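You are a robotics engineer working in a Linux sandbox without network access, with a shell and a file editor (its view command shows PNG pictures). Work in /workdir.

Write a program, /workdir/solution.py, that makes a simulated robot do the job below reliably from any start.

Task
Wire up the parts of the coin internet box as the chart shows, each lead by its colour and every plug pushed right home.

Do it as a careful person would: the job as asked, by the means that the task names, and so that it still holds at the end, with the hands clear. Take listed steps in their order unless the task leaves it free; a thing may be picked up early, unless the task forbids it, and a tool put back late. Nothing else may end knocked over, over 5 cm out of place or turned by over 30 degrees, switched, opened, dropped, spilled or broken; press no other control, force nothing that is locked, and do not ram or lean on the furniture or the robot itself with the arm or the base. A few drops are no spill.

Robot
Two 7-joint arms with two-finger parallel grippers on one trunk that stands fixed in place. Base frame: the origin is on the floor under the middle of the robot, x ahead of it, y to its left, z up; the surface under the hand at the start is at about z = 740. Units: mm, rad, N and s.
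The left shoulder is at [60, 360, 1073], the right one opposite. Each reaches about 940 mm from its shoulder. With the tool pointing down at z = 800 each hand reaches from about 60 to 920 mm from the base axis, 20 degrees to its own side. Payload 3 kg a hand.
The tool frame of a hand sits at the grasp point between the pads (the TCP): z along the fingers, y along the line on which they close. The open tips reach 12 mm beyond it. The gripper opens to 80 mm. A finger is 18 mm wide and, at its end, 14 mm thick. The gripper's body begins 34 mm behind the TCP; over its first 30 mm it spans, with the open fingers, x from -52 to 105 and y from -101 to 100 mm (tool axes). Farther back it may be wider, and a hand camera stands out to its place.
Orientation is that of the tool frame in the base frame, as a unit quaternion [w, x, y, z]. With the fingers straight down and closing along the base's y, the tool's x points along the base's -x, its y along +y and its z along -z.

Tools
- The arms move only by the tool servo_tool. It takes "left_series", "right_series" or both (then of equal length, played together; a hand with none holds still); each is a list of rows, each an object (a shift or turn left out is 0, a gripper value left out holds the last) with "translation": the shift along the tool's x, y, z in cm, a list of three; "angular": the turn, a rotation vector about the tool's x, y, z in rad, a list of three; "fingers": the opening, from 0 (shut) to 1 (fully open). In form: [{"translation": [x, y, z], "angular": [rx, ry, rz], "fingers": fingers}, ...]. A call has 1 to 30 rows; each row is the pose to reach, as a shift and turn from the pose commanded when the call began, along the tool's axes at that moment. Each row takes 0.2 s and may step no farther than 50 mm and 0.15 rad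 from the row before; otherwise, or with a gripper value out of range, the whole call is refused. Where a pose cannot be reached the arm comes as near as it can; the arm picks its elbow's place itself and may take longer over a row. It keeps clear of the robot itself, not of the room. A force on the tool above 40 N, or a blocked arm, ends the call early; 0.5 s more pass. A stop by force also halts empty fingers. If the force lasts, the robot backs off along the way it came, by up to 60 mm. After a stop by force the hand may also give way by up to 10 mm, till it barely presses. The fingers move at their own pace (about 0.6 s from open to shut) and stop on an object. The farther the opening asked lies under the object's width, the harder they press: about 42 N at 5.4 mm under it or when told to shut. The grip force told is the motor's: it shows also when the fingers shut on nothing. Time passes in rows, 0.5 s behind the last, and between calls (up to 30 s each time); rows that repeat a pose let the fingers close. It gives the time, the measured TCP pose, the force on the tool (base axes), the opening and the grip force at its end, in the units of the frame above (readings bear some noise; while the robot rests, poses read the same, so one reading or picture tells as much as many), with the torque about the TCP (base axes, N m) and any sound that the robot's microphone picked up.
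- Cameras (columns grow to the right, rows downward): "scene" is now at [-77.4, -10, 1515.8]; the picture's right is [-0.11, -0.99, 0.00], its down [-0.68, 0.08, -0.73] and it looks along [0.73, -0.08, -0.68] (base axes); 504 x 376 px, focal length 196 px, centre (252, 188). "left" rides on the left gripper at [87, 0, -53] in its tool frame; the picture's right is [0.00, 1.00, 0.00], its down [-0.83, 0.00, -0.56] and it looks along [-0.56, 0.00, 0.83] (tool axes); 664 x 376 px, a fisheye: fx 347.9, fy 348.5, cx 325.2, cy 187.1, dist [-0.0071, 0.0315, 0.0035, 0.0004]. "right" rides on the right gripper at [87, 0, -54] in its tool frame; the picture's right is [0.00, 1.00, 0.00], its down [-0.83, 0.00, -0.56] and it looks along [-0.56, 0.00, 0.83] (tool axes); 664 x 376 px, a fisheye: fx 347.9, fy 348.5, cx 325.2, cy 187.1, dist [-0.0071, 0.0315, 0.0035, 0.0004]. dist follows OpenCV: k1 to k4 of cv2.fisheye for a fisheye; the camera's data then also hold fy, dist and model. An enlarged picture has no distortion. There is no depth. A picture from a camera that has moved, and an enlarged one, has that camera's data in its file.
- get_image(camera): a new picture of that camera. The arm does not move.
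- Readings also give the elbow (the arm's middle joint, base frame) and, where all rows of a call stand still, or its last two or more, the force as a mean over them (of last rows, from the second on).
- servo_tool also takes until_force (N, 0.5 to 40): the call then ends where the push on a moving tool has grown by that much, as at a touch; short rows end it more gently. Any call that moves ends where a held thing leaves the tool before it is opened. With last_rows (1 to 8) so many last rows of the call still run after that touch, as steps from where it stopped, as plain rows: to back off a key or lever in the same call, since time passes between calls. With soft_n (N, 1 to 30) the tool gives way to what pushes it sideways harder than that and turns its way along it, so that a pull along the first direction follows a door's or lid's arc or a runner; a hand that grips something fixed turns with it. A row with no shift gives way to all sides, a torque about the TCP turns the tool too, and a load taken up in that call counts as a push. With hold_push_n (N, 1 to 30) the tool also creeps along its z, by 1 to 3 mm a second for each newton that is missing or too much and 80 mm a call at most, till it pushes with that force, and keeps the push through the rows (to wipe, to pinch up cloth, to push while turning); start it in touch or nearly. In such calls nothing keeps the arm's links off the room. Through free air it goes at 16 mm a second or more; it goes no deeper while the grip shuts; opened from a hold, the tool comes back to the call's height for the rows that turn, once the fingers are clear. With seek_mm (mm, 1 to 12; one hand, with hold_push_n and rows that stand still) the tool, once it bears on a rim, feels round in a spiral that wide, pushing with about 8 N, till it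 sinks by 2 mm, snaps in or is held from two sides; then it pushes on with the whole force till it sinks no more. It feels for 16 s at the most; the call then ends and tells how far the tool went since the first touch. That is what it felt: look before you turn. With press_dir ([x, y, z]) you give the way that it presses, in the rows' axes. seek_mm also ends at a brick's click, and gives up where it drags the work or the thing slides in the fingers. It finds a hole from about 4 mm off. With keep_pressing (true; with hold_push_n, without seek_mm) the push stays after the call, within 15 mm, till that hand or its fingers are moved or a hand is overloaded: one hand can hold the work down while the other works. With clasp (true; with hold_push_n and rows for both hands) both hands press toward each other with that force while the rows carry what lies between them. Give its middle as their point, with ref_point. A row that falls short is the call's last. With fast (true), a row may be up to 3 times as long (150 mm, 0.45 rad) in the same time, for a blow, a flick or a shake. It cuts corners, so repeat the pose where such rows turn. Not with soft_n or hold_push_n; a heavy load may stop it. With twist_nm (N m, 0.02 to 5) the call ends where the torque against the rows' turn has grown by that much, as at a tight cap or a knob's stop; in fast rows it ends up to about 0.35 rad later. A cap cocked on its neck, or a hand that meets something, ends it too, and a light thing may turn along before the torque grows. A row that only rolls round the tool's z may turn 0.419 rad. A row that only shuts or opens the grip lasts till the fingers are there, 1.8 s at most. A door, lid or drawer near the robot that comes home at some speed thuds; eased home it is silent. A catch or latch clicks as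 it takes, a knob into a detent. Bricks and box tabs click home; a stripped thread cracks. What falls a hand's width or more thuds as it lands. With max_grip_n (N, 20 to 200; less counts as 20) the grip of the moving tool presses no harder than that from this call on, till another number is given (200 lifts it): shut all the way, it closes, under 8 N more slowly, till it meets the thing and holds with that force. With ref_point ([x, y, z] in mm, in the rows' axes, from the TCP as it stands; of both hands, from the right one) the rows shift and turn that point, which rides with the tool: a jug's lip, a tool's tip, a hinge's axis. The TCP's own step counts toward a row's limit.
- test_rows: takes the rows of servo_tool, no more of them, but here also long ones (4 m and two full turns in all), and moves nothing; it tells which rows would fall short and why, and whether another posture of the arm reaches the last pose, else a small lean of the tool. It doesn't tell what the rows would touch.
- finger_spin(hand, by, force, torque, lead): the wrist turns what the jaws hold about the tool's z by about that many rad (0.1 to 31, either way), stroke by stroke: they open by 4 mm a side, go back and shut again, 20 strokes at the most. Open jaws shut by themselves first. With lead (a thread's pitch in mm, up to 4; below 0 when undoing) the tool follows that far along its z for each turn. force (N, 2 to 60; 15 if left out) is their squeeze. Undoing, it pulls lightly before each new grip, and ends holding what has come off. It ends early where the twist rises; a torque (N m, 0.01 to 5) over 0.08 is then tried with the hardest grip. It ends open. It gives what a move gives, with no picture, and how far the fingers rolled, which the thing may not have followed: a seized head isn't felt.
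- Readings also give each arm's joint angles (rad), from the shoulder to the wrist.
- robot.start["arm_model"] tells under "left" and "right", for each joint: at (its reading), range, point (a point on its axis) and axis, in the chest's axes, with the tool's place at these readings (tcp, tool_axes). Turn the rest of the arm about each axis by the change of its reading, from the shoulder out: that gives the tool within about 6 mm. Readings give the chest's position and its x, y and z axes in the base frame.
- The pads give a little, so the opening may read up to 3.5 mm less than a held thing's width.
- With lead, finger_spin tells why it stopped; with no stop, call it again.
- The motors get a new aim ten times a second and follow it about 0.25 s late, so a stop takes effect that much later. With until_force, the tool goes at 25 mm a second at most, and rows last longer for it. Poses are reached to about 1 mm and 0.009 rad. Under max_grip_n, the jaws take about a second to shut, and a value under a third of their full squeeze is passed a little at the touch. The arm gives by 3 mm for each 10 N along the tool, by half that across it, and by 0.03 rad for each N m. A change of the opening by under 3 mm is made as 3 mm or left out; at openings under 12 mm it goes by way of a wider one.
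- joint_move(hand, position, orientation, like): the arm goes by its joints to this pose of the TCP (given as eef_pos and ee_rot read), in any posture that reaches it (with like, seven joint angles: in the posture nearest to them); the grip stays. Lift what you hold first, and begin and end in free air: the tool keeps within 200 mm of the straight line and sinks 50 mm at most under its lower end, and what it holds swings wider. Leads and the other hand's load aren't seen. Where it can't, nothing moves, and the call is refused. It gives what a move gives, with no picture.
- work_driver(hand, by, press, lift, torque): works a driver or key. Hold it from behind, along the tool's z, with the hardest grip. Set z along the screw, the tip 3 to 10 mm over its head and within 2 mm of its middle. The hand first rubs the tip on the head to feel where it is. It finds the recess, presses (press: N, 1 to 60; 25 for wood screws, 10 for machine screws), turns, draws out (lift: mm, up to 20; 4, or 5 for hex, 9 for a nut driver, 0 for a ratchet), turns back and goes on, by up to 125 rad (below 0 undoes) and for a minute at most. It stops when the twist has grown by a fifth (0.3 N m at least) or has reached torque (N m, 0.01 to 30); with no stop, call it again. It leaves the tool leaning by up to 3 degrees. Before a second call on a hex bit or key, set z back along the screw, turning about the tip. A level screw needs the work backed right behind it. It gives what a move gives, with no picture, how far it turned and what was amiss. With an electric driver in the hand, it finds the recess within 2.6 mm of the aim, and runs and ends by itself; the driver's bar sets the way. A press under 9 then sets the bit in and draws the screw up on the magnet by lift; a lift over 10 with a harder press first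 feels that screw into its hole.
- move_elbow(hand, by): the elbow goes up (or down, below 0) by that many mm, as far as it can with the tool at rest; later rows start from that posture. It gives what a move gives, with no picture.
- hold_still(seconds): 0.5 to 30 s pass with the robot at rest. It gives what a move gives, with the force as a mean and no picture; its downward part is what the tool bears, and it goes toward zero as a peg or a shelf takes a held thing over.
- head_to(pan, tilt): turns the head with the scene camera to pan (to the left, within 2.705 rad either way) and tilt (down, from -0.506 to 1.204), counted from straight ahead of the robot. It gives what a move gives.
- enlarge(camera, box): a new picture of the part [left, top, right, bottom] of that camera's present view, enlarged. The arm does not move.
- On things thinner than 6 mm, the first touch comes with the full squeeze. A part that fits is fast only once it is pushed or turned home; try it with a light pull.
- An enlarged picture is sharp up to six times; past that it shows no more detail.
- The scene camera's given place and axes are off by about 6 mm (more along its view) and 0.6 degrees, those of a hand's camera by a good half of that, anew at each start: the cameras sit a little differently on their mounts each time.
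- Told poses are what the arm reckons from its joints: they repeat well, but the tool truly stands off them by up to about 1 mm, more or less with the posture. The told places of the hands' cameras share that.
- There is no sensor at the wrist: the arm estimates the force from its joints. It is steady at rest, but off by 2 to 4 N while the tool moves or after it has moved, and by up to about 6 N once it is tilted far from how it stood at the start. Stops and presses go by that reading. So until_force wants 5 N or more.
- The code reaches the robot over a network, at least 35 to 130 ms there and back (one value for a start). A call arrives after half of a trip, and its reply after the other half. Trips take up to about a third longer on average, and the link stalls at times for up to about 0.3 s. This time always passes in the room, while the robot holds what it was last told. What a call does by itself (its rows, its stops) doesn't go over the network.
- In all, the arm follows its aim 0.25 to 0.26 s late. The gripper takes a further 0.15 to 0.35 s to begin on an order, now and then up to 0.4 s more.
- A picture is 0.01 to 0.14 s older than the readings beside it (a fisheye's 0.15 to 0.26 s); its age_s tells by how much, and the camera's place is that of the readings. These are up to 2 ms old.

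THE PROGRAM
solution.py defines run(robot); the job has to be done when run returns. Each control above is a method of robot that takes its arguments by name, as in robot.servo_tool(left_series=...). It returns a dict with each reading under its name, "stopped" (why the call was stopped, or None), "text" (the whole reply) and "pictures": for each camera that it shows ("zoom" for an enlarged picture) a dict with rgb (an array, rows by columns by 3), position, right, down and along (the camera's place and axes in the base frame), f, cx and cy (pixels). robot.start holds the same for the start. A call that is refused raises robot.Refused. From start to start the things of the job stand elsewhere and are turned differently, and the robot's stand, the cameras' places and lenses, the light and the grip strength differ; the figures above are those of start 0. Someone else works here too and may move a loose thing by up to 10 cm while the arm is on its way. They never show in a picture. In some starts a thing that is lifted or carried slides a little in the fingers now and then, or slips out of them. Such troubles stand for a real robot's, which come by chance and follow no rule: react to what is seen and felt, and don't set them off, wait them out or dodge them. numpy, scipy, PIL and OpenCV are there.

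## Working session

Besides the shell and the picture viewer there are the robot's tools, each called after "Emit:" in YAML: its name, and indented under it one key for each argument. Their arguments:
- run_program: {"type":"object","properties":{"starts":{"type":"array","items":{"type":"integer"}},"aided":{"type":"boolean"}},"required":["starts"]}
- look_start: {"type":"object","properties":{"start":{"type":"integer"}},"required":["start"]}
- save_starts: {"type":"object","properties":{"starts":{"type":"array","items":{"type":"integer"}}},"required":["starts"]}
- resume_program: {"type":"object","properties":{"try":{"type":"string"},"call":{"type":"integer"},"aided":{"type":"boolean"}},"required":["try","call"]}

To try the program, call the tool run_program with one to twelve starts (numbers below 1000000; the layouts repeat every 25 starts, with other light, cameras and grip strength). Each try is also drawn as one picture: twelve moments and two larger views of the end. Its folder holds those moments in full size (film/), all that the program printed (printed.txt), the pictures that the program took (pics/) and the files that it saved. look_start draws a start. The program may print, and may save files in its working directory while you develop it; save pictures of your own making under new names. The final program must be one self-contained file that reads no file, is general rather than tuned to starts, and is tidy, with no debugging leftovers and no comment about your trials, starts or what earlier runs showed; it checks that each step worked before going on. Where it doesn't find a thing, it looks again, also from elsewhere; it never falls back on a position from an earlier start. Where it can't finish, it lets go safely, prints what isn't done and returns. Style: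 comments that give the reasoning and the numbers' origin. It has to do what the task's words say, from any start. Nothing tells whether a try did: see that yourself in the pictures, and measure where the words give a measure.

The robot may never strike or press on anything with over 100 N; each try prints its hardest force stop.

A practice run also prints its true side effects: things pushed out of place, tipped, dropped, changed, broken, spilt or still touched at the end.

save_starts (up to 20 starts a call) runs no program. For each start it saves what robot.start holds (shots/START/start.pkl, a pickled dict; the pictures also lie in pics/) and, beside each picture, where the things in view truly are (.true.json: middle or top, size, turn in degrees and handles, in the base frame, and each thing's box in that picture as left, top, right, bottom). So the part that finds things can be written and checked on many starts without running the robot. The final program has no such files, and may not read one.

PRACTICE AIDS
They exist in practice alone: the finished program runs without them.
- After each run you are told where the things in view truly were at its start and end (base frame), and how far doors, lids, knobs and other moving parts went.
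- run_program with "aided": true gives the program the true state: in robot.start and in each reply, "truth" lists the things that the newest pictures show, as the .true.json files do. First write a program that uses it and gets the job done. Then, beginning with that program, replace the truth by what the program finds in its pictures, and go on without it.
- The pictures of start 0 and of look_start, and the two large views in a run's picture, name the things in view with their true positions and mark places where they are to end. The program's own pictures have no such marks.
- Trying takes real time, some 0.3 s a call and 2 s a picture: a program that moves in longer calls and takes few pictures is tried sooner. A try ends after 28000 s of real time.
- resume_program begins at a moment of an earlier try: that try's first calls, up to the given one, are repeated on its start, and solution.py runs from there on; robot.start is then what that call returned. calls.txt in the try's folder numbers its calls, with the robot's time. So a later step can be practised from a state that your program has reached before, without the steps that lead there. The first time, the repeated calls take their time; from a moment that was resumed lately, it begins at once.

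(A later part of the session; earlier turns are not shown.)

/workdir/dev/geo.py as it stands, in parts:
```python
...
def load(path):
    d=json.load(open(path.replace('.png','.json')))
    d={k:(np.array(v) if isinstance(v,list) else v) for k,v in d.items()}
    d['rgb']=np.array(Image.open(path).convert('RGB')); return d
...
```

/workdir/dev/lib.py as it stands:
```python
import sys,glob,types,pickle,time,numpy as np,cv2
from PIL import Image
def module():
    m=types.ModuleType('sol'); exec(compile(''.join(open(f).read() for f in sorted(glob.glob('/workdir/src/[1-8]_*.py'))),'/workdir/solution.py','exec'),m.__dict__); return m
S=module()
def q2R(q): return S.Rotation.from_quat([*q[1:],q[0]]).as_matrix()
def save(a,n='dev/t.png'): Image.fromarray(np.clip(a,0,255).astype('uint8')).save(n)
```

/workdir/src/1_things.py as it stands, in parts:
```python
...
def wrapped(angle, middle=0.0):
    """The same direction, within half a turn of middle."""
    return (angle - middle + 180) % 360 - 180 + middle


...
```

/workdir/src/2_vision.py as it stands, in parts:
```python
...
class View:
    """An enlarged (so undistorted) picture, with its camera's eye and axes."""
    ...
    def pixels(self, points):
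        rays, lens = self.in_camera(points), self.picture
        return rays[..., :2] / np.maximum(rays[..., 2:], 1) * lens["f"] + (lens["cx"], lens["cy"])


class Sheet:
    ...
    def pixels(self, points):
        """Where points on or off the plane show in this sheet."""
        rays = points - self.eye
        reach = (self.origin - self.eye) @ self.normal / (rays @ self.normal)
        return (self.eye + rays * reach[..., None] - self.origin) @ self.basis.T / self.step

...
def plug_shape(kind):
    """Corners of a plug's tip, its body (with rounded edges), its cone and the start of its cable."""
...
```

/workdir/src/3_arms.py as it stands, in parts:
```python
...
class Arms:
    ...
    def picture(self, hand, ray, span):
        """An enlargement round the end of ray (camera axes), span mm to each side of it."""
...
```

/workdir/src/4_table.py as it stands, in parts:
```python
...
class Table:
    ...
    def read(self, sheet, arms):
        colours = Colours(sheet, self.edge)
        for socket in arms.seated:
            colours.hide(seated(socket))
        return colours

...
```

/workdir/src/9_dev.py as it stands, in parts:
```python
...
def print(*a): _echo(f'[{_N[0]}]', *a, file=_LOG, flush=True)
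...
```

View /workdir/runs/014_start1/film.png

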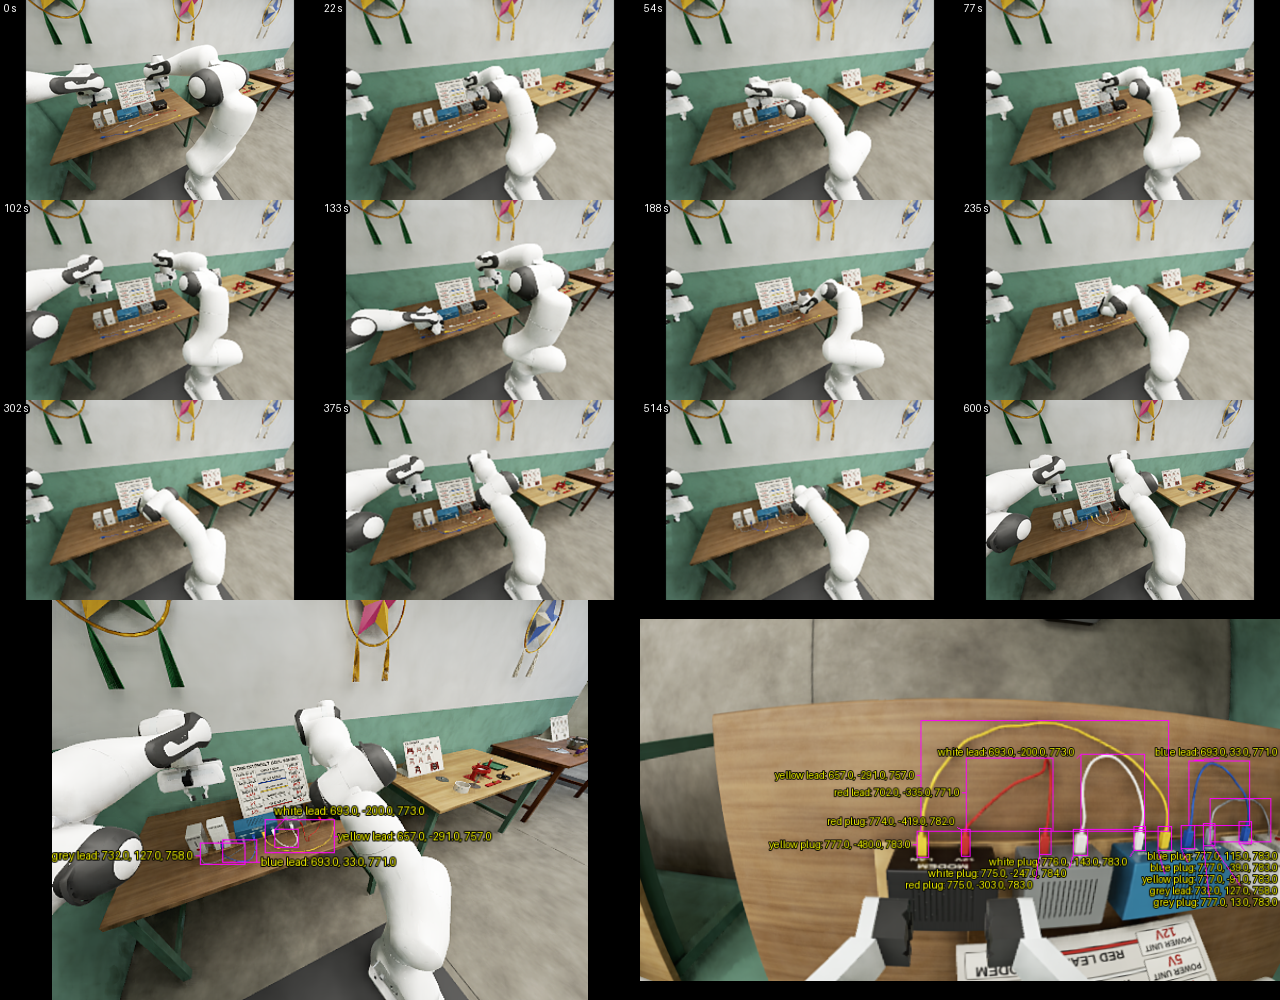

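```bash
cd /workdir && ls -la --time-style=full-iso runs/014_start1 solution.py | head -20; ls -la --time-style=full-iso runs/014_start*/log.txt; sed -n '/^\[143\]/,$p' runs/014_start0/log.txt | grep '^\[' | cut -c1-250; echo; grep '^\[2[0-9]\]' runs/014_start4/log.txt | cut -c1-200; tail -5 runs/014_start4/calls.txt | cut -c1-400
```

```text
-rw-r--r-- 1 agent agent 59891 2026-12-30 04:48:50.723033033 +0000 solution.py

runs/014_start1:
total 1936
drwxr-xr-x  4 agent agent    4096 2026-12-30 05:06:33.910985286 +0000 .
drwxr-xr-x 34 agent agent    4096 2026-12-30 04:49:27.891031363 +0000 ..
-rw-r--r--  1 agent agent    7261 1970-01-01 00:00:00.000000000 +0000 calls.txt
drwxr-xr-x  2 agent agent    4096 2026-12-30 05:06:33.870985288 +0000 film
-rw-r--r--  1 agent agent 1529019 1970-01-01 00:00:00.000000000 +0000 film.png
-rw-r--r--  1 agent agent  318689 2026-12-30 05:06:16.630986062 +0000 log.pkl
-rw-r--r--  1 agent agent   30135 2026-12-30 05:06:16.618986063 +0000 log.txt
drwxr-xr-x  2 agent agent   12288 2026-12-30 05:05:29.749832933 +0000 pics
-rw-r--r--  1 agent agent       0 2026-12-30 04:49:27.695774409 +0000 printed.txt
-rw-r--r--  1 agent agent   59891 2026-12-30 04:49:27.363992665 +0000 solution.py
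-rw-r--r-- 1 agent agent 14339 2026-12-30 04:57:23.427010008 +0000 runs/014_start0/log.txt
-rw-r--r-- 1 agent agent 30135 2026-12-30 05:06:16.618986063 +0000 runs/014_start1/log.txt
-rw-r--r-- 1 agent agent 26570 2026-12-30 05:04:02.610992081 +0000 runs/014_start3/log.txt
-rw-r--r-- 1 agent agent  1877 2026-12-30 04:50:02.315029818 +0000 runs/014_start4/log.txt
[143] plug in red right [-138. -122.    6.] 102 [-136. -126.   19.  126.   25.] 2.2 
[145]    . servo r 22  [-137.0, -125.1, 34.4] F [0.0, -0.2, 1.9] o 40.0   t 227.4 J [0.9, 1.1, -2.5]
[146]    . servo r 2 {'until_force': 7.0} [-136.3, -126.1, 19.7] F [0.4, 0.3, 0.6] o 40.0   t 228.8 J [0.9, 1.1, -2.5]
[147]    . servo r 1 {'max_grip_n': 200} [-136.4, -125.9, 19.8] F [0.7, 0.3, 1.2] o 11.1   t 230.0 J [0.9, 1.1, -2.5]
[148]    . servo r 28  [-34.7, -238.0, 43.7] F [0.8, -0.2, -1.1] o 11.1   t 236.3 J [1.3, 0.4, -0.7]
[149] hole [ 0.  -0.2 -0.1] hold [ 2.1 -0.  14. ]
[150]    . servo r 1  [-32.9, -238.0, 56.8] F [2.7, -1.1, -1.5] o 11.1   t 237.3 J [1.3, 0.4, -0.6]
[151]    . servo r 5 {'until_force': 9} [-28.2, -238.5, 56.7] F [-0.3, -0.7, -0.4] o 11.1  stopped in row 3 (right hand): the force on the tool changed by as much as was asked; the commanded pose now l t 238.7 J [1.3, 0.4, -0.6]
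[152]    . servo r 5 {'hold_push_n': 14, 'seek_mm': 5} [-26.3, -237.8, 58.1] F [-2.7, 0.9, -0.3] o 11.1   t 255.9 J [1.2, 0.4, -0.6]
[153]    . servo r 5  [-49.2, -239.3, 59.2] F [1.3, -0.7, -1.0] o 11.1   t 257.6 J [1.2, 0.3, -0.6]
[153] Setback: the red plug did not latch in POWER UNIT 12V
[154]    . servo r 3  [-109.6, -238.8, 36.8] F [1.9, -0.1, -2.1] o 11.1   t 258.9 J [1.4, 0.2, -0.9]
[155]    . servo r 1 {'until_force': 7.0} [-110.5, -238.5, 23.9] F [0.0, -0.8, 1.2] o 11.1  stopped in row 1 (right hand): the force on the tool changed by as much as was asked; the commanded pose now l t 260.5 J [1.5, 0.2, -0.9]
[156]    . servo r 1 {'max_grip_n': 200} [-110.5, -238.8, 22.9] F [1.6, -0.4, -0.6] o 39.9   t 261.7 J [1.5, 0.2, -0.9]
[157]    . servo r 2  [-109.7, -239.1, 48.1] F [2.1, 0.1, -2.3] o 40.0   t 262.8 J [1.4, 0.2, -0.8]
[158]    . servo rr 13  [-127.8, -246.6, 194.0] F [11.5, -0.1, -14.4] o 40.2  stopped in row 7 (right hand): the force on the tool passed its limit at 49 N (the readings are from after the t 264.7 J [0.9, 0.4, -0.4]
[158] Traceback (most recent call last):
[158] real 474

[21] TABLE b(-17,5|-90|1.1) b(-23,336|90|1.1) g(-77,8|-88|0.9) r(-152,-487|-93|1.0) r(-138,-176|87|1.0) wU(-28,-391|-76|1.1) w(-108,-90|105|1.0) y(-187,-407|-89|1.1) y(-189,185|90|1.2) 
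[22]    . servo ll 8  [-113.4, 137.2, 358.9] F [0.8, 1.6, -0.3] o 80.1   t 22.2 J [0.0, 2.0, 0.5]
[22] Setback: the left hand fell short
[23]    . servo ll 5  [-127.1, 173.6, 400.5] F [-2.9, -0.1, 1.1] o 80.1   t 24.0 J [0.0, 2.0, 0.5]
[23] Traceback (most recent call last):
[23] real 35
19 16.8 s enlarge
20 17.0 s enlarge
21 17.1 s enlarge
22 22.2 s servo_tool
23 24.0 s servo_tool
```

```bash
cd /workdir && sed -n '/^\[130\]/,/^\[187\]/p' runs/014_start1/log.txt | cut -c1-230;  sed -n '/^\[248\]/,/^\[262\]/p' runs/014_start1/log.txt | cut -c1-230; sed -n '/^\[303\]/,/^\[316\]/p' runs/014_start1/log.txt | cut -c1-230
```

```text
[130] plug in white right [-108. -302.    6.] -78 [-109. -298.   17.  -78.   25.] 0.0 
[132]    . servo r 17  [-108.1, -296.7, 32.6] F [-0.8, 0.9, 0.1] o 33.1   t 206.8 J [-0.7, 0.6, 2.1]
[133]    . servo r 2 {'until_force': 7.0} [-108.3, -297.9, 17.0] F [-2.0, 0.6, -1.1] o 33.1   t 208.0 J [-0.7, 0.6, 2.1]
[134]    . servo r 1 {'max_grip_n': 200} [-108.2, -297.9, 17.1] F [-1.8, 0.7, -0.8] o 16.0   t 209.6 J [-0.7, 0.6, 2.1]
[135]    . servo r 22  [-118.3, -291.4, 79.5] F [-2.2, -0.8, -0.5] o 0.0  stopped in row 8 (right hand): the held thing left the tool; the commanded pose is now the measured one t 211.8 J [-0.6, 0.6, 1.9]
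[135] Setback: stopped in row 8 (right hand): the held thing left the tool; the commanded pose is now the measured one
[136]    . servo r 1 {'max_grip_n': 200} [-118.2, -291.0, 79.4] F [-1.8, -0.6, -0.6] o 33.1   t 213.0 J [-0.6, 0.6, 1.9]
[137]    . servo rr 17  [-127.7, -373.4, 399.9] F [0.0, 1.5, 0.0] o 33.1   t 217.1 J [-0.0, 1.8, -0.1]
[141] TABLE b(-186,-65|-97|1.1) b(-132,262|78|1.2) r(-114,-173|53|1.0) wU(-116,-307|-84|1.1) w(-102,1|80|0.9) y(-171,-528|-90|0.9) y(-156,60|83|1.1) 
[142]    . servo rr 10  [-100.6, -172.5, 219.5] F [-0.9, 0.2, 1.1] o 33.1   t 221.8 J [0.0, 1.2, 0.2]
[143] plug in red right [-114. -173.    6.] 53 [-118. -179.   20.   65.   28.] 1.7 
[145]    . servo r 15  [-117.8, -178.1, 35.0] F [1.1, 1.4, 1.1] o 33.1   t 225.7 J [0.5, 0.2, -1.6]
[146]    . servo r 1 {'until_force': 7.0} [-117.7, -178.8, 19.8] F [0.6, 0.0, 0.7] o 33.1   t 226.9 J [0.5, 0.2, -1.6]
[147]    . servo r 1 {'max_grip_n': 200} [-117.8, -178.8, 19.8] F [0.6, 0.4, 1.4] o 11.0   t 228.2 J [0.5, 0.2, -1.6]
[148]    . servo r 18  [-37.0, -238.4, 43.7] F [-0.2, -0.1, 0.5] o 11.0   t 232.4 J [0.8, 0.0, -0.5]
[149] hole [ 0.  -0.2  0. ] hold [ 0.3 -0.  15.3]
[150]    . servo r 1  [-35.0, -238.2, 56.3] F [0.5, -0.6, -0.1] o 11.0   t 233.4 J [0.8, 0.0, -0.5]
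[151]    . servo r 5 {'until_force': 9} [-26.4, -238.3, 56.1] F [1.7, 0.1, -0.7] o 11.0  stopped in row 5 (right hand): the force on the tool changed by as much as was asked; the commanded pose now l t 235.0 J [0.8, 0.1, -0.5]
[152]    . servo r 5 {'hold_push_n': 14, 'seek_mm': 5} [-24.3, -236.9, 59.6] F [-12.3, -0.8, -0.2] o 11.0   t 252.3 J [0.7, 0.1, -0.4]
[153]    . servo r 3  [-23.1, -237.7, 59.9] F [-27.5, -1.3, 4.1] o 11.0   t 253.5 J [0.8, 0.1, -0.5]
[154]    . servo r 3  [-22.7, -237.7, 59.8] F [-33.8, -2.5, 4.7] o 11.0   t 254.7 J [0.8, 0.1, -0.5]
[155]    . servo r 3  [-20.0, -237.9, 59.3] F [-34.5, -2.3, 3.9] o 11.0   t 255.9 J [0.8, 0.1, -0.5]
[156]    . servo r 3  [-18.3, -237.8, 59.1] F [-33.8, -2.5, 2.4] o 11.0   t 257.1 J [0.8, 0.1, -0.5]
[157]    . servo r 2  [-18.5, -237.9, 58.8] F [-6.3, -2.1, -3.8] o 11.0   t 258.1 J [0.8, 0.1, -0.5]
[158]    . servo r 5  [-40.6, -237.0, 61.7] F [0.4, -0.5, -0.4] o 11.0   t 259.7 J [0.8, 0.0, -0.5]
[158] Setback: the red plug did not latch in POWER UNIT 12V
[159]    . servo r 3  [-108.0, -236.6, 37.4] F [-0.5, -1.0, -0.4] o 11.0   t 261.1 J [0.8, -0.2, -0.6]
[160]    . servo r 1 {'until_force': 7.0} [-108.9, -236.1, 21.2] F [0.7, -0.5, 0.4] o 11.0  stopped in row 1 (right hand): the force on the tool changed by as much as was asked; the commanded pose now l t 262.7 J [0.8, -0.2, -0.6]
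[161]    . servo r 1 {'max_grip_n': 200} [-108.9, -236.1, 21.3] F [0.6, -0.6, 0.5] o 33.8   t 263.9 J [0.8, -0.2, -0.6]
[162]    . servo r 3  [-109.0, -236.3, 46.1] F [-0.1, 0.7, -0.3] o 33.8   t 265.2 J [0.8, -0.2, -0.6]
[163]    . servo rr 13  [-126.3, -373.2, 400.2] F [-1.4, 1.4, 0.6] o 33.8   t 268.4 J [0.3, 1.8, -0.3]
[167] TABLE b(-186,-65|-97|1.1) b(-131,261|78|1.2) r(-107,-222|31|1.0) wU(-115,-308|-85|1.1) w(-102,0|79|0.9) y(-170,-528|-90|0.9) y(-155,60|83|1.0) 
[168]    . servo rr 10  [-93.4, -222.6, 219.7] F [0.2, 1.2, 1.2] o 33.8   t 273.6 J [0.5, 1.3, -0.2]
[169] plug in red right [-107. -222.    6.] 34 [-111. -223.   17.   10.   25.] 1.4 
[171]    . servo r 10  [-111.8, -223.2, 33.0] F [0.9, 0.1, 0.5] o 39.9   t 276.5 J [1.4, 0.1, -1.2]
[172]    . servo r 1 {'until_force': 7.0} [-111.3, -223.9, 17.2] F [-0.3, 0.0, 1.1] o 39.9   t 277.8 J [1.4, 0.0, -1.3]
[173]    . servo r 1 {'max_grip_n': 200} [-111.2, -223.6, 17.3] F [-0.5, 0.4, 1.7] o 11.0   t 279.1 J [1.4, 0.0, -1.3]
[174]    . servo r 12  [-34.6, -238.1, 41.2] F [-1.4, 0.6, 0.2] o 11.0   t 282.1 J [1.1, 0.2, -0.7]
[175] hole [ 0.  -0.1 -0.3] hold [ 1.2  0.  12. ]
[176]    . servo r 1  [-32.2, -238.3, 53.5] F [0.0, 0.1, 0.0] o 11.0   t 283.1 J [1.1, 0.2, -0.6]
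[177]    . servo r 5 {'until_force': 9} [-23.2, -237.9, 54.7] F [3.9, 1.9, -1.0] o 11.0  stopped in row 5 (right hand): the force on the tool changed by as much as was asked; the commanded pose now l t 284.7 J [1.0, 0.2, -0.6]
[178]    . servo r 5 {'hold_push_n': 14, 'seek_mm': 5} [-21.8, -238.7, 55.2] F [-8.4, 10.4, -3.4] o 11.0   t 301.9 J [0.9, 0.3, -0.6]
[179]    . servo r 3  [-19.4, -239.2, 54.8] F [-22.2, 10.7, -0.2] o 11.0 snap  t 303.2 J [1.0, 0.3, -0.6]
[180]    . servo r 2  [-19.2, -239.1, 54.7] F [-6.1, 10.9, -3.4] o 11.0   t 304.2 J [1.0, 0.3, -0.6]
[181]    . servo r 1 {'max_grip_n': 200} [-19.1, -239.1, 54.7] F [0.1, 1.3, 0.1] o 22.0   t 305.7 J [1.0, 0.3, -0.6]
[182]    . servo r 5  [-42.5, -245.2, 98.1] F [-0.1, 0.8, -1.3] o 22.0   t 307.3 J [0.9, 0.3, -0.6]
[182] Setback: the right hand fell short
[183]    . servo rr 12  [-126.2, -372.8, 400.2] F [-0.2, 1.7, 1.2] o 22.0   t 310.3 J [0.4, 1.9, -0.4]
[187] TABLE b(-186,-65|-97|1.1) b(-132,261|79|1.2) wU(-114,-308|-85|1.1) w(-102,0|79|0.9) y(-170,-528|-90|0.9) y(-155,60|83|1.0) 
[248] plug in white right [-118. -305.    6.] -71 [-119. -301.   19.  -83.   25.] 3.8 
[250]    . servo r 17  [-118.4, -301.7, 34.0] F [-1.0, 0.7, -0.5] o 38.8   t 426.2 J [1.0, 0.8, 1.1]
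[251]    . servo r 2 {'until_force': 7.0} [-118.5, -301.9, 19.6] F [-1.3, 1.1, 0.2] o 38.8   t 427.5 J [1.0, 0.8, 1.1]
[252]    . servo r 1 {'max_grip_n': 200} [-118.6, -302.3, 19.8] F [-1.1, 0.6, 0.0] o 16.3   t 429.0 J [1.0, 0.8, 1.1]
[253]    . servo r 22  [-89.5, -217.3, 79.8] F [4.4, -15.3, -3.3] o 2.3  stopped in row 18 (right hand): the force on the tool passed its limit at 43 N (the readings are from after th t 433.2 J [1.2, 0.2, -0.6]
[253] Setback: stopped in row 18 (right hand): the force on the tool passed its limit at 43 N (the readings are from after the stop); the commanded pose is now the measured one
[254]    . servo r 2  [-109.9, -221.2, 38.9] F [10.6, -22.3, 3.8] o 1.9   t 434.3 J [1.5, 0.1, -0.9]
[255]    . servo r 1 {'until_force': 7.0} [-108.2, -226.8, 28.9] F [4.9, -9.8, 2.7] o 1.9  stopped in row 1 (right hand): the force on the tool changed by as much as was asked; the commanded pose now l t 435.9 J [1.6, 0.1, -1.0]
[256]    . servo r 1 {'max_grip_n': 200} [-106.4, -229.4, 31.2] F [0.7, 0.7, 0.8] o 38.8   t 438.6 J [1.6, 0.1, -1.0]
[257]    . servo r 2  [-110.3, -222.0, 51.6] F [0.8, 0.0, -0.3] o 38.8   t 439.6 J [1.5, 0.1, -0.9]
[258]    . servo rr 12  [-126.3, -371.6, 398.1] F [-0.3, 1.1, 0.6] o 38.8   t 442.7 J [0.4, 1.9, -0.4]
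[262] TABLE wU(-105,-306|-71|1.1) y(-170,-528|-90|0.9) y(-155,60|83|1.1) 
[303] plug in yellow right [-156.   58.    6.] 86 [-157.   48.   18.   74.   31.] 1.3 
[305]    . servo r 16  [-156.7, 48.6, 33.7] F [0.2, 2.0, 1.9] o 36.9   t 531.3 J [1.4, 0.6, -1.9]
[306]    . servo r 1 {'until_force': 7.0} [-157.0, 48.5, 19.1] F [0.9, 0.9, 1.8] o 36.9   t 532.5 J [1.5, 0.6, -2.0]
[307]    . servo r 1 {'max_grip_n': 200} [-156.9, 48.2, 18.4] F [1.6, 1.3, 1.7] o 14.1   t 533.9 J [1.5, 0.6, -2.0]
[308]    . servo r 20  [-42.9, -26.1, 42.3] F [0.5, -0.1, -0.4] o 14.1   t 538.6 J [1.2, 0.3, -0.3]
[309] hole [ 0.  -0.4  0.2] hold [-2.2  0.  14.8]
[310]    . servo r 1  [-41.4, -25.7, 54.7] F [0.4, 1.5, -0.4] o 14.1   t 539.6 J [1.2, 0.3, -0.2]
[311]    . servo r 5 {'until_force': 9} [-30.1, -26.2, 55.1] F [1.4, -0.8, -0.1] o 14.1  stopped in row 5 (right hand): the force on the tool changed by as much as was asked; the commanded pose now l t 541.2 J [1.1, 0.3, -0.2]
[312]    . servo r 5 {'hold_push_n': 14, 'seek_mm': 5} [-29.0, -26.9, 56.2] F [-0.4, -0.1, 0.5] o 14.1  stopped in row 5 (right hand): it sank and bears again, or is held from two sides; the commanded pose is now t t 549.5 J [1.1,
[313]    . servo r 5  [-54.1, -27.1, 55.5] F [1.0, 0.3, 0.1] o 14.1   t 551.1 J [1.1, 0.3, -0.3]
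[313] Setback: the yellow plug did not latch in TIMER NET
[314]    . servo r 4  [-111.9, -26.1, 33.7] F [1.1, -0.8, 0.9] o 14.1   t 552.5 J [1.2, 0.2, -0.4]
[315]    . servo r 1 {'until_force': 7.0} [-111.6, -27.1, 19.5] F [-1.1, 1.4, 5.8] o 14.1   t 553.9 J [1.3, 0.1, -0.4]
[316]    . servo r 1 {'max_grip_n': 200} [-111.6, -27.2, 19.5] F [0.1, 1.4, 1.6] o 36.9   t 555.5 J [1.3, 0.1, -0.4]
```

```bash
cd /workdir && cat >> dev/lib.py <<'E'
import os,re
def looks(run):
    L=pickle.load(open(f'runs/{run}/log.pkl','rb'))
    for l in L:
        for d in (0,1,-1):
            f=f'runs/{run}/pics/{l["n"]+d:03d}_zoom.png'
            if os.path.exists(f):
                import json
                j=json.load(open(f[:-4]+'.json'))
                if abs(j.get('f',j.get('fx',0))-l['pic']['f'])<0.2 and abs(j['cx']-l['pic']['cx'])<0.2: l['file']=f;break
    return L
def view(l):
    return S.View(dict(l['pic'],rgb=np.array(Image.open(l['file']).convert('RGB'))),l['eye'],l['axes'])
def sheet(ims,cols,size=None):
    if size: ims=[cv2.resize(i,(size,int(size*i.shape[0]/i.shape[1])),interpolation=cv2.INTER_AREA) for i in ims]
    h=max(i.shape[0] for i in ims);w=max(i.shape[1] for i in ims)
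    out=np.zeros((h*((len(ims)+cols-1)//cols),w*cols,3),np.uint8)
    for k,i in enumerate(ims): out[k//cols*h:k//cols*h+i.shape[0],k%cols*w:k%cols*w+i.shape[1]]=i
    return out
E
ls runs/014_start1/pics | sed -n 1,30p | tr '\n' ' '; cat runs/014_start1/pics/$(ls runs/014_start1/pics | grep zoom.json | head -1); sed -n 1,12p runs/014_start1/calls.txt; python3 - <<'E'
import sys; sys.path.insert(0,'dev')
from lib import *
L=looks('014_start1')
print([(l['n'],l.get('file','')[-12:-9]) for l in L][:20])
l=[l for l in L if l['span']==24][0]; print(l['truth'])
E
```

```text
000_left.json 000_left.png 000_right.json 000_right.png 000_scene.json 000_scene.png 002_zoom.json 002_zoom.png 003_zoom.json 003_zoom.png 004_zoom.json 004_zoom.png 005_zoom.json 005_zoom.png 008_zoom.json 008_zoom.png 010_zoom.json 010_zoom.png 011_zoom.json 011_zoom.png 014_zoom.json 014_zoom.png 015_zoom.json 015_zoom.png 017_zoom.json 017_zoom.png 018_zoom.json 018_zoom.png 021_zoom.json 021_zoom.png {"position": [539.7, 230.3, 1179.7], "right": [0.0025, 1.0, -0.0029], "down": [0.9999, -0.0025, -0.0114], "along": [-0.0114, -0.0029, -0.9999], "f": 1165.7, "cx": -338.2, "cy": -98.3, "age_s": 0.248}1 2.0 s servo_tool
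2 2.1 s enlarge
3 2.5 s enlarge
4 2.7 s enlarge
5 2.8 s enlarge
6 5.0 s servo_tool
7 5.1 s enlarge
8 7.6 s servo_tool
9 7.7 s enlarge
10 8.1 s enlarge
11 10.2 s servo_tool
12 10.3 s enlarge
[(7, '008'), (9, '010'), (10, '011'), (12, ''), (13, ''), (15, ''), (16, ''), (18, ''), (19, ''), (20, ''), (21, ''), (23, ''), (33, ''), (34, ''), (35, ''), (36, ''), (39, ''), (40, ''), (41, ''), (42, '')]
[{'name': 'blue lead', 'centre': [627.0, 34.0, 743.0], 'corners': [[653.0, 175.0, 746.0], [605.0, -109.0, 746.0], [605.0, -109.0, 746.0], [653.0, 175.0, 746.0]], 'top_z': 746.0}, {'name': 'blue plug', 'centre': [657.0, 198.0, 746.0], 'size': [15.0, 13.0, 51.0], 'yaw': -11.0, 'tilt': 90, 'foot_top_z': [740.0, 753.0]}, {'name': 'blue plug', 'centre': [602.0, -132.0, 746.0], 'size': [15.0, 13.0, 51.0], 'yaw': 173.0, 'tilt': 90, 'foot_top_z': [740.0, 753.0]}, {'name': 'yellow lead', 'centre': [622.0, -298.0, 742.0], 'corners': [[631.0, -24.0, 746.0], [619.0, -572.0, 746.0], [619.0, -572.0, 746.0], [631.0, -24.0, 746.0]], 'top_z': 746.0}, {'name': 'yellow plug', 'centre': [634.0, -1.0, 746.0], 'size': [15.0, 13.0, 51.0], 'yaw': -7.0, 'tilt': 90, 'foot_top_z': [740.0, 753.0]}, {'name': 'yellow plug', 'centre': [618.0, -596.0, 746.0], 'size': [15.0, 13.0, 51.0], 'yaw': 179.0, 'tilt': 90, 'foot_top_z': [740.0, 753.0]}, {'name': 'white lead', 'centre': [671.0, -212.0, 743.0], 'corners': [[683.0, -79.0, 746.0], [678.0, -345.0, 746.0], [678.0, -345.0, 746.0], [683.0, -79.0, 746.0]], 'top_z': 746.0}, {'name': 'white plug', 'centre': [687.0, -58.0, 746.0], 'size': [12.0, 12.0, 48.0], 'yaw': -9.0, 'tilt': 90, 'foot_top_z': [740.0, 752.0]}, {'name': 'white plug', 'centre': [682.0, -366.0, 746.0], 'size': [17.0, 12.0, 47.0], 'yaw': -169.0, 'tilt': 90, 'foot_top_z': [740.0, 752.0]}, {'name': 'red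 lead', 'centre': [663.0, -410.0, 748.0], 'corners': [[679.0, -278.0, 750.0], [672.0, -540.0, 746.0], [672.0, -540.0, 746.0], [679.0, -278.0, 750.0]], 'top_z': 754.0}, {'name': 'red plug', 'centre': [682.0, -257.0, 747.0], 'size': [12.0, 12.0, 48.0], 'yaw': -10.0, 'tilt': 84, 'foot_top_z': [739.0, 756.0]}, {'name': 'red plug', 'centre': [679.0, -561.0, 746.0], 'size': [12.0, 12.0, 48.0], 'yaw': -164.0, 'tilt': 90, 'foot_top_z': [740.0, 752.0]}, {'name': 'grey lead', 'centre': [724.0, 129.0, 752.0], 'corners': [[744.0, 214.0, 746.0], [710.0, 24.0, 764.0], [734.0, 14.0, 770.0], [792.0, 220.0, 764.0]], 'top_z': 770.0}, {'name': 'grey plug', 'centre': [758.0, 14.0, 770.0], 'size': [12.0, 12.0, 52.0], 'yaw': -90.0, 'tilt': 90, 'foot_top_z': [764.0, 776.0]}, {'name': 'wiring chart', 'centre': [1016.0, -217.0, 908.0], 'size': [420.0, 193.0, 335.0], 'yaw': -87.0, 'tilt': 0, 'foot_top_z': [740.0, 1075.0]}]
```

```bash
cd /workdir && python3 - <<'E'
import re
s=open('dev/lib.py').read()
a=s.index('def looks'); b=s.index('def view')
s=s[:a]+'''import json
def looks(run):
    L=pickle.load(open(f'runs/{run}/log.pkl','rb'))
    F=sorted(glob.glob(f'runs/{run}/pics/*_zoom.png'),key=lambda f:int(os.path.basename(f).split('_')[0]));k=0
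    for l in L:
        k0=k
        while k<len(F):
            j=json.load(open(F[k][:-4]+'.json'));k+=1
            if abs(j['f']-l['pic']['f'])<0.2 and abs(j['cx']-l['pic']['cx'])<0.2 and abs(j['cy']-l['pic']['cy'])<0.2: l['file']=F[k-1];break
        else: k=k0
        l['run']=run
    return [l for l in L if 'file' in l]
def truth_plugs(l):
    out=[]
    for t in l['truth'] or []:
        if t['name'].endswith('plug'): out.append((t['name'].split()[0],np.array(t['centre'])-(790,round((l['origin'][1]+15)/50)*50-15,740),S.wrapped(t['yaw']+90),t['tilt'],t))
    return out
'''+s[b:]
open('dev/lib.py','w').write(s)
E
cat > dev/t_pre.py <<'E'
from lib import *
ims=[]
for run in sys.argv[1:]:
    txt=open(f'runs/{run}/log.txt').read()
    for l in looks(run):
        if l['span']!=24: continue
        v=view(l);im=v.picture['rgb'].copy()
        sock=min(S.SOCKETS,key=lambda s:abs(s.y-l['target'][1]))
        m=re.search(rf'\[{l["n"]}\] hole .*hold \[(.*)\]',txt);hold=np.array(m.group(1).split(),float)
        place=l['tool'][0]+l['tool'][1]@hold
        for part in S.plug_shape(sock.kind)[:3]:
            cv2.polylines(im,[cv2.convexHull(v.pixels(part+place).astype(np.int32))],True,(0,255,0),1)
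        t=min(truth_plugs(l),key=lambda t:np.linalg.norm(t[1]-place))
        bad=bool(re.search(r'latch|hold_push',txt[m.end():].split('TABLE')[0]))
        cv2.putText(im,f'{run[4:]} {l["n"]} {"BAD" if bad else ""}',(5,30),0,1,(255,255,0),2)
        cv2.putText(im,f'h{t[2]:.0f} t{t[3]} {(t[1]-place).round(0)}',(5,65),0,1,(255,255,0),2)
        ims.append(im)
save(sheet(ims,5,330))
E
python3 dev/t_pre.py 014_start0 014_start1 014_start3
```

```text
(no output)
```

View /workdir/dev/t.png

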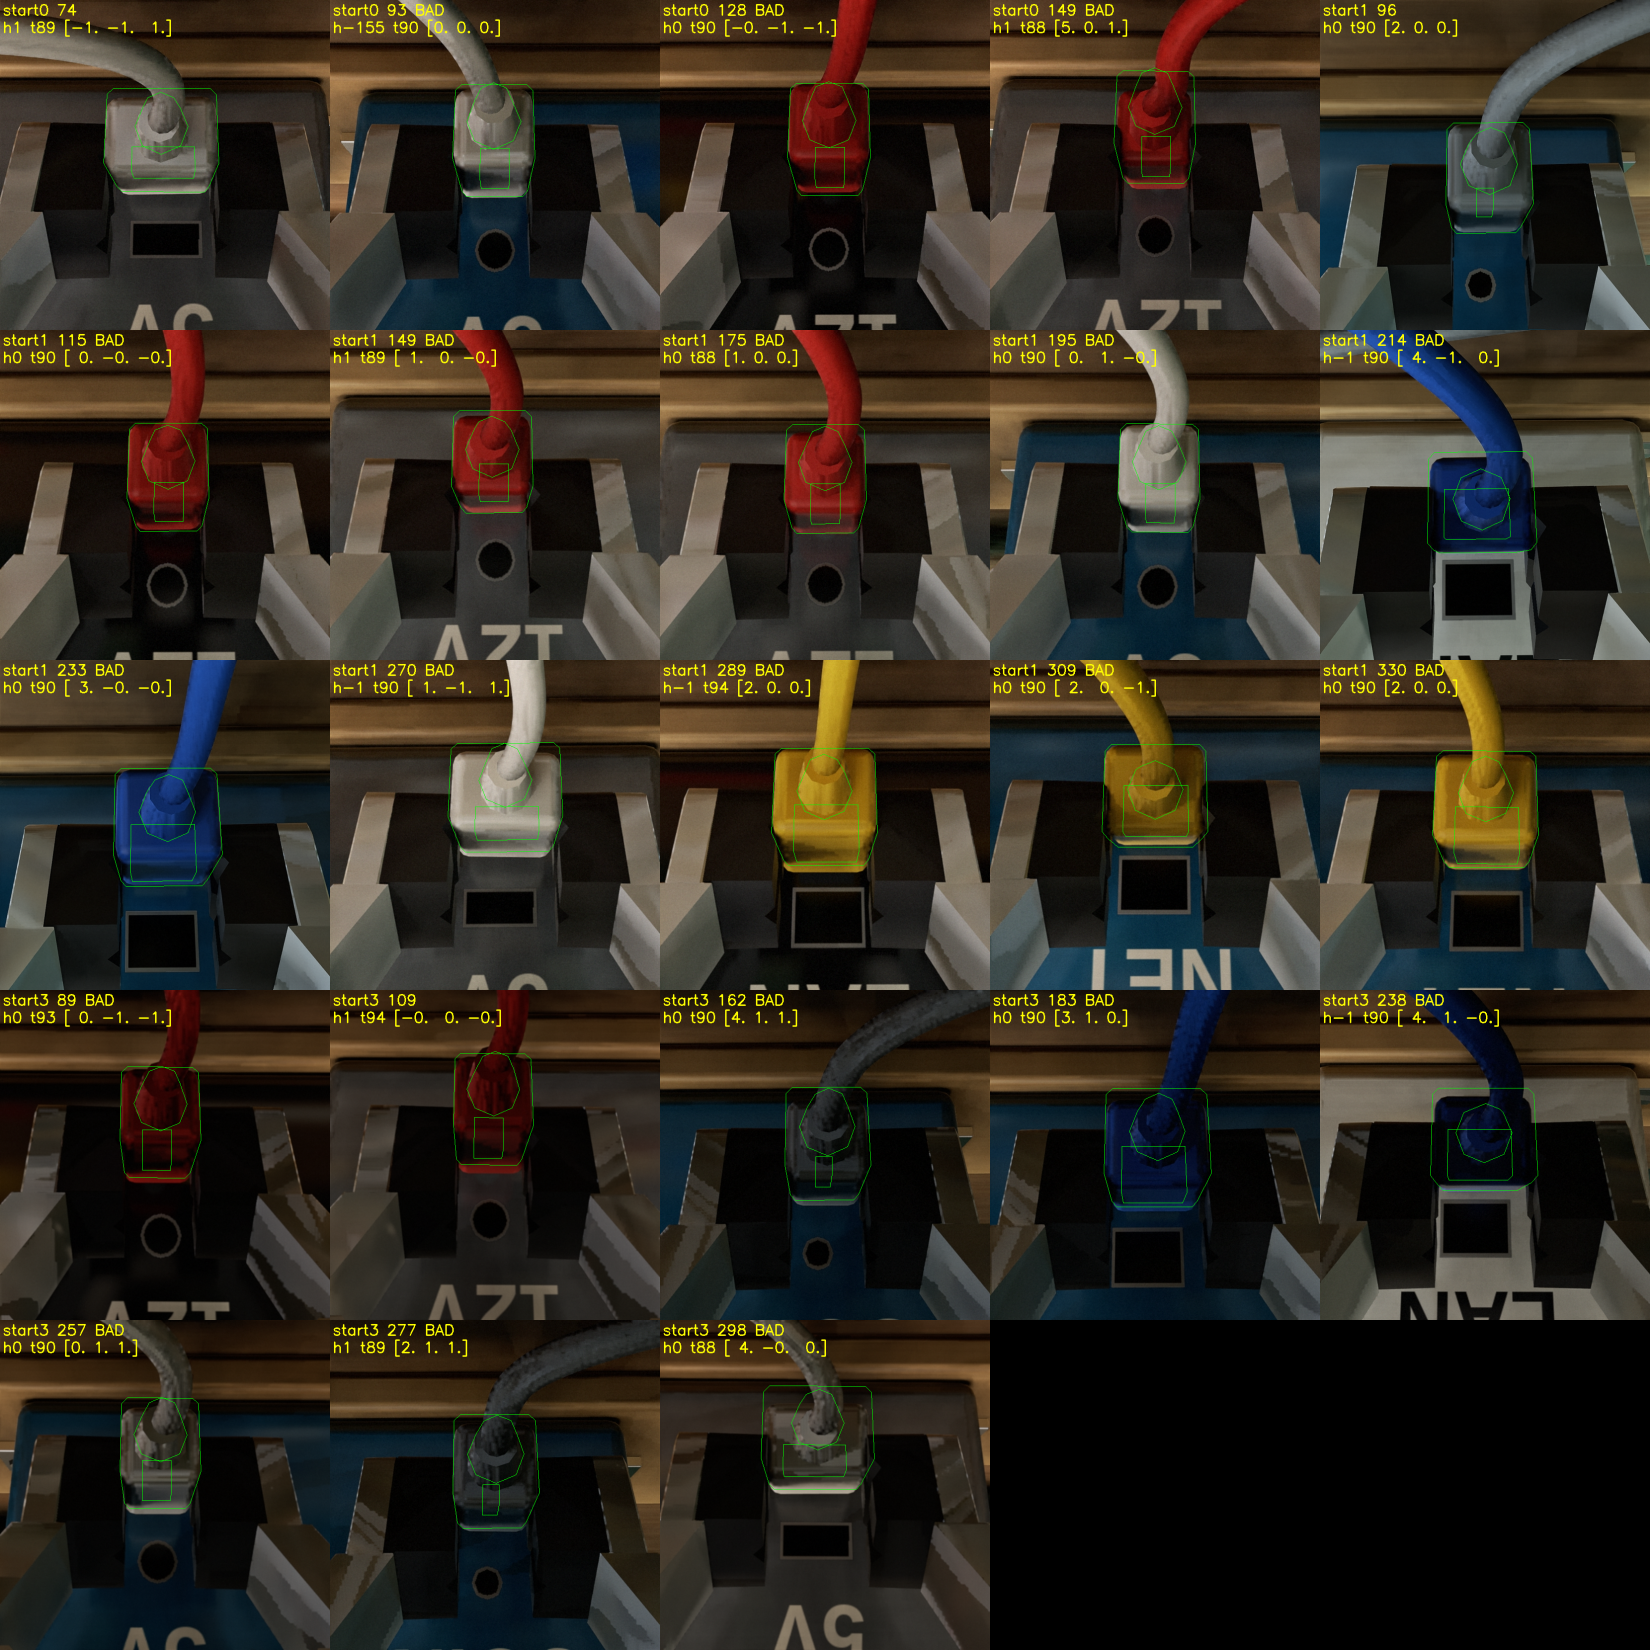

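```bash
cd /workdir && cat > dev/pushes.py <<'E'
import sys,re
for run in sys.argv[1:]:
    L=open(f'runs/{run}/log.txt').read().split('\n');on=False
    for l in L:
        if re.match(r'\[\d+\] plug in',l): name=l[:100]
        if '] hole' in l: on=True;print(run[4:],name,l.split(']',1)[1]);continue
        if on:
            if 'max_grip' in l or 'Setback' in l or 'TABLE' in l: on=False; continue
            m=re.search(r'servo \w+ (\d+) (\{.*\})? ?(\[.*?\]) F (\[.*?\]) o ([\d.]+) (\w*) (.*) t ',l)
            if m: print('      ','seek' if 'seek' in l else 'until' if 'until' in l else '',m.group(3),m.group(4),m.group(6),'STOP' if m.group(7).strip() else '')
E
python3 dev/pushes.py 014_start0 014_start3 | cut -c1-150
```

```text
start0 [68] plug in white right [ -60. -400.    6.] -47 [ -65. -395.   18.  -35.   28.] 0.7   hole [ 0.  -0.1  0. ] hold [-0.7 -0.  13.4]
        [-34.1, -182.3, 54.0] [1.5, -0.2, -2.3]  
       until [-24.5, -182.5, 54.3] [1.6, -0.3, -1.7]  STOP
        [-21.2, -182.0, 54.5] [-9.2, -0.4, 2.0] snap 
        [-21.2, -182.0, 54.4] [3.2, 0.3, -1.5]  
start0 [87] plug in white right [-112. -120.    6.] 71 [-114. -124.   17.   59.   25.] 0.4   hole [ 0.  -0.1  0.1] hold [ 1.2  0.  12.2]
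        [-32.6, -78.5, 55.5] [0.7, 0.0, -2.4]  
       until [-23.6, -77.8, 54.2] [4.1, 0.6, -2.2]  STOP
       seek [-22.5, -78.5, 55.4] [1.1, -2.2, -1.0]  STOP
        [-19.4, -78.5, 55.4] [-13.4, -2.9, 1.9] snap 
        [-19.4, -78.6, 55.2] [1.4, -0.2, -1.1]  
start0 [122] plug in red right [-109. -439.    6.] -83 [-109. -435.   17.  -83.   25.] 0.0   hole [ 0.   0.3 -0.3] hold [ 1.2  0.  12.2]
        [-32.0, -354.4, 55.0] [0.7, 1.1, -1.9]  
       until [-23.1, -354.8, 54.8] [3.8, 0.0, -2.4]  STOP
       seek [-21.7, -354.4, 56.3] [1.8, -0.1, -2.0]  STOP
        [-19.4, -354.3, 56.2] [-16.3, -0.6, 1.0]  
        [-17.5, -354.3, 56.2] [-15.7, -1.4, 3.5] snap 
        [-17.6, -354.3, 56.0] [1.0, -1.4, 0.4]  
start0 [143] plug in red right [-138. -122.    6.] 102 [-136. -126.   19.  126.   25.] 2.2   hole [ 0.  -0.2 -0.1] hold [ 2.1 -0.  14. ]
        [-32.9, -238.0, 56.8] [2.7, -1.1, -1.5]  
       until [-28.2, -238.5, 56.7] [-0.3, -0.7, -0.4]  STOP
       seek [-26.3, -237.8, 58.1] [-2.7, 0.9, -0.3]  
        [-49.2, -239.3, 59.2] [1.3, -0.7, -1.0]  
start3 [83] plug in red right [-106. -465.    6.] -77 [-107. -461.   17.  -77.   25.] 0.0   hole [0.  0.5 0.6] hold [ 1.2 -0.  12.1]
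        [-31.9, -354.3, 54.7] [-0.4, 1.1, 0.8]  
       until [-23.6, -354.3, 53.6] [1.1, 0.7, -0.4]  STOP
       seek [-22.4, -355.2, 54.6] [-8.2, 0.1, 0.9]  
        [-18.0, -354.7, 54.8] [-18.9, -0.1, 2.3] snap 
        [-18.1, -354.7, 54.7] [-6.7, 0.5, -0.3]  
start3 [103] plug in red right [-138. -161.    6.] 93 [-138. -165.   19.   93.   25.] 2.2   hole [0.  0.3 0.5] hold [ 2.3  0.  14. ]
        [-32.0, -237.8, 57.3] [-1.9, 1.8, -0.4]  
       until [-20.6, -237.6, 56.2] [1.5, 0.6, -0.9]  STOP
        [-19.1, -237.7, 56.3] [-10.1, -1.3, 1.1] snap 
        [-19.2, -237.8, 56.2] [4.4, 1.8, -2.5]  
start3 [156] plug in grey left [-108.   81.    6.] -103 [-108.   85.   17.  -91.   25.] 1.2   hole [ 0.  -0.7  0.2] hold [ 1.1 -0.  12.2]
        [-36.4, 77.5, 54.3] [-0.7, 0.3, -1.3]  
       until [-24.8, 76.8, 53.9] [0.1, 2.0, -0.8]  STOP
       seek [-23.9, 76.8, 54.4] [-6.6, -1.2, -1.4]  
        [-46.3, 78.6, 55.6] [-0.7, 1.4, 1.6]  
start3 [177] plug in blue left [-115.  -45.    6.] -83 [-115.  -41.   17.  -83.   25.] 0.6   hole [ 0.  -0.6 -0.2] hold [ 0.9 -0.  11.7]
        [-35.6, 26.0, 53.8] [-2.2, 0.0, 0.6]  
       until [-23.8, 25.4, 53.7] [0.2, -0.4, -0.2]  STOP
       seek [-19.4, 25.0, 54.0] [-3.4, -0.4, 0.0] snap STOP
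        [-19.4, 25.1, 54.0] [-3.3, -0.1, 0.4]  
start3 [232] plug in blue left [-150.  278.    6.] 95 [-151.  269.   18.   71.   31.] 2.0   hole [ 0.  -0.7  0. ] hold [-2.1  0.  14.4]
        [-40.4, 179.2, 54.1] [-0.4, 0.8, -0.3]  
       until [-29.8, 179.3, 54.5] [3.2, -0.7, -1.0]  STOP
       seek [-26.1, 180.3, 55.6] [-2.7, -0.8, -1.3] snap STOP
        [-26.1, 180.3, 55.6] [-3.2, -0.8, -0.8]  
start3 [251] plug in white right [-106.  -30.    6.] 79 [-107.  -33.   17.   79.   25.] 0.0   hole [ 0.  -0.3  0.3] hold [ 1.1 -0.  12. ]
        [-32.7, -78.1, 55.0] [-1.7, 0.3, 0.0]  
       until [-23.6, -78.2, 54.5] [-0.9, 1.7, 1.0]  STOP
       seek [-22.8, -77.6, 54.7] [-9.1, 3.7, -0.1]  
        [-18.5, -78.4, 54.5] [-23.3, -1.4, 4.2] snap 
        [-18.6, -78.4, 54.5] [-10.9, 0.8, 1.6]  
start3 [271] plug in grey left [-103.   78.    6.] -45 [-106.   81.   17.  -45.   25.] 2.0   hole [ 0.  -0.6  0.1] hold [ 1.4  0.  12.2]
        [-35.9, 77.1, 54.7] [-1.9, 1.0, 1.3]  
       until [-22.8, 76.9, 54.4] [-1.1, 0.4, -0.9]  STOP
       seek [-22.3, 77.5, 55.3] [-2.0, 1.7, 0.9]  STOP
        [-20.9, 77.5, 55.4] [-24.9, 4.8, 6.1]  
        [-18.0, 77.2, 55.1] [-22.4, 4.0, 5.7] snap 
        [-18.1, 77.3, 54.9] [-1.8, 1.0, 1.3]  
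start3 [292] plug in white right [-146. -328.    6.] -114 [-145. -321.   20.  -90.   28.] 4.2   hole [ 0.  -0.3  0.5] hold [ 0.7 -0.  15.1]
        [-33.4, -182.4, 56.5] [-1.5, 1.2, -0.3]  
       until [-30.7, -182.3, 56.7] [0.6, 0.9, -0.3]  STOP
       seek [-28.7, -184.0, 60.5] [-9.2, 11.0, 0.7]  
        [-49.5, -190.2, 62.3] [-0.6, 0.5, 1.0]  
```

```bash
cd /workdir
ls runs/014_start0/film runs/014_start0/; python3 - <<'E'
import sys; sys.path.insert(0,'dev')
from lib import *
L=looks('014_start1')
ims=[view(l).picture['rgb'] for l in L if l['n'] in (245,248,261,264)]
print([(l['n'],l['span']) for l in L if 240<l['n']<266])
f=sorted(glob.glob('runs/014_start0/film/*'))
ims+= [np.array(Image.open('runs/014_start0/film.png').convert('RGB'))[600:,k:k+640] for k in (0,640)]
save(sheet(ims,3,560))
E
```

```text
runs/014_start0/:
calls.txt
film
film.png
log.pkl
log.txt
pics
printed.txt
solution.py

runs/014_start0/film:
00_0s.png
01_16s.png
02_31s.png
03_55s.png
04_78s.png
05_98s.png
06_111s.png
07_133s.png
08_165s.png
09_197s.png
10_222s.png
11_265s.png
[(243, 185), (244, 185), (245, 185), (246, 185), (248, 70), (259, 185), (260, 185), (261, 185), (262, 185), (264, 70)]
```

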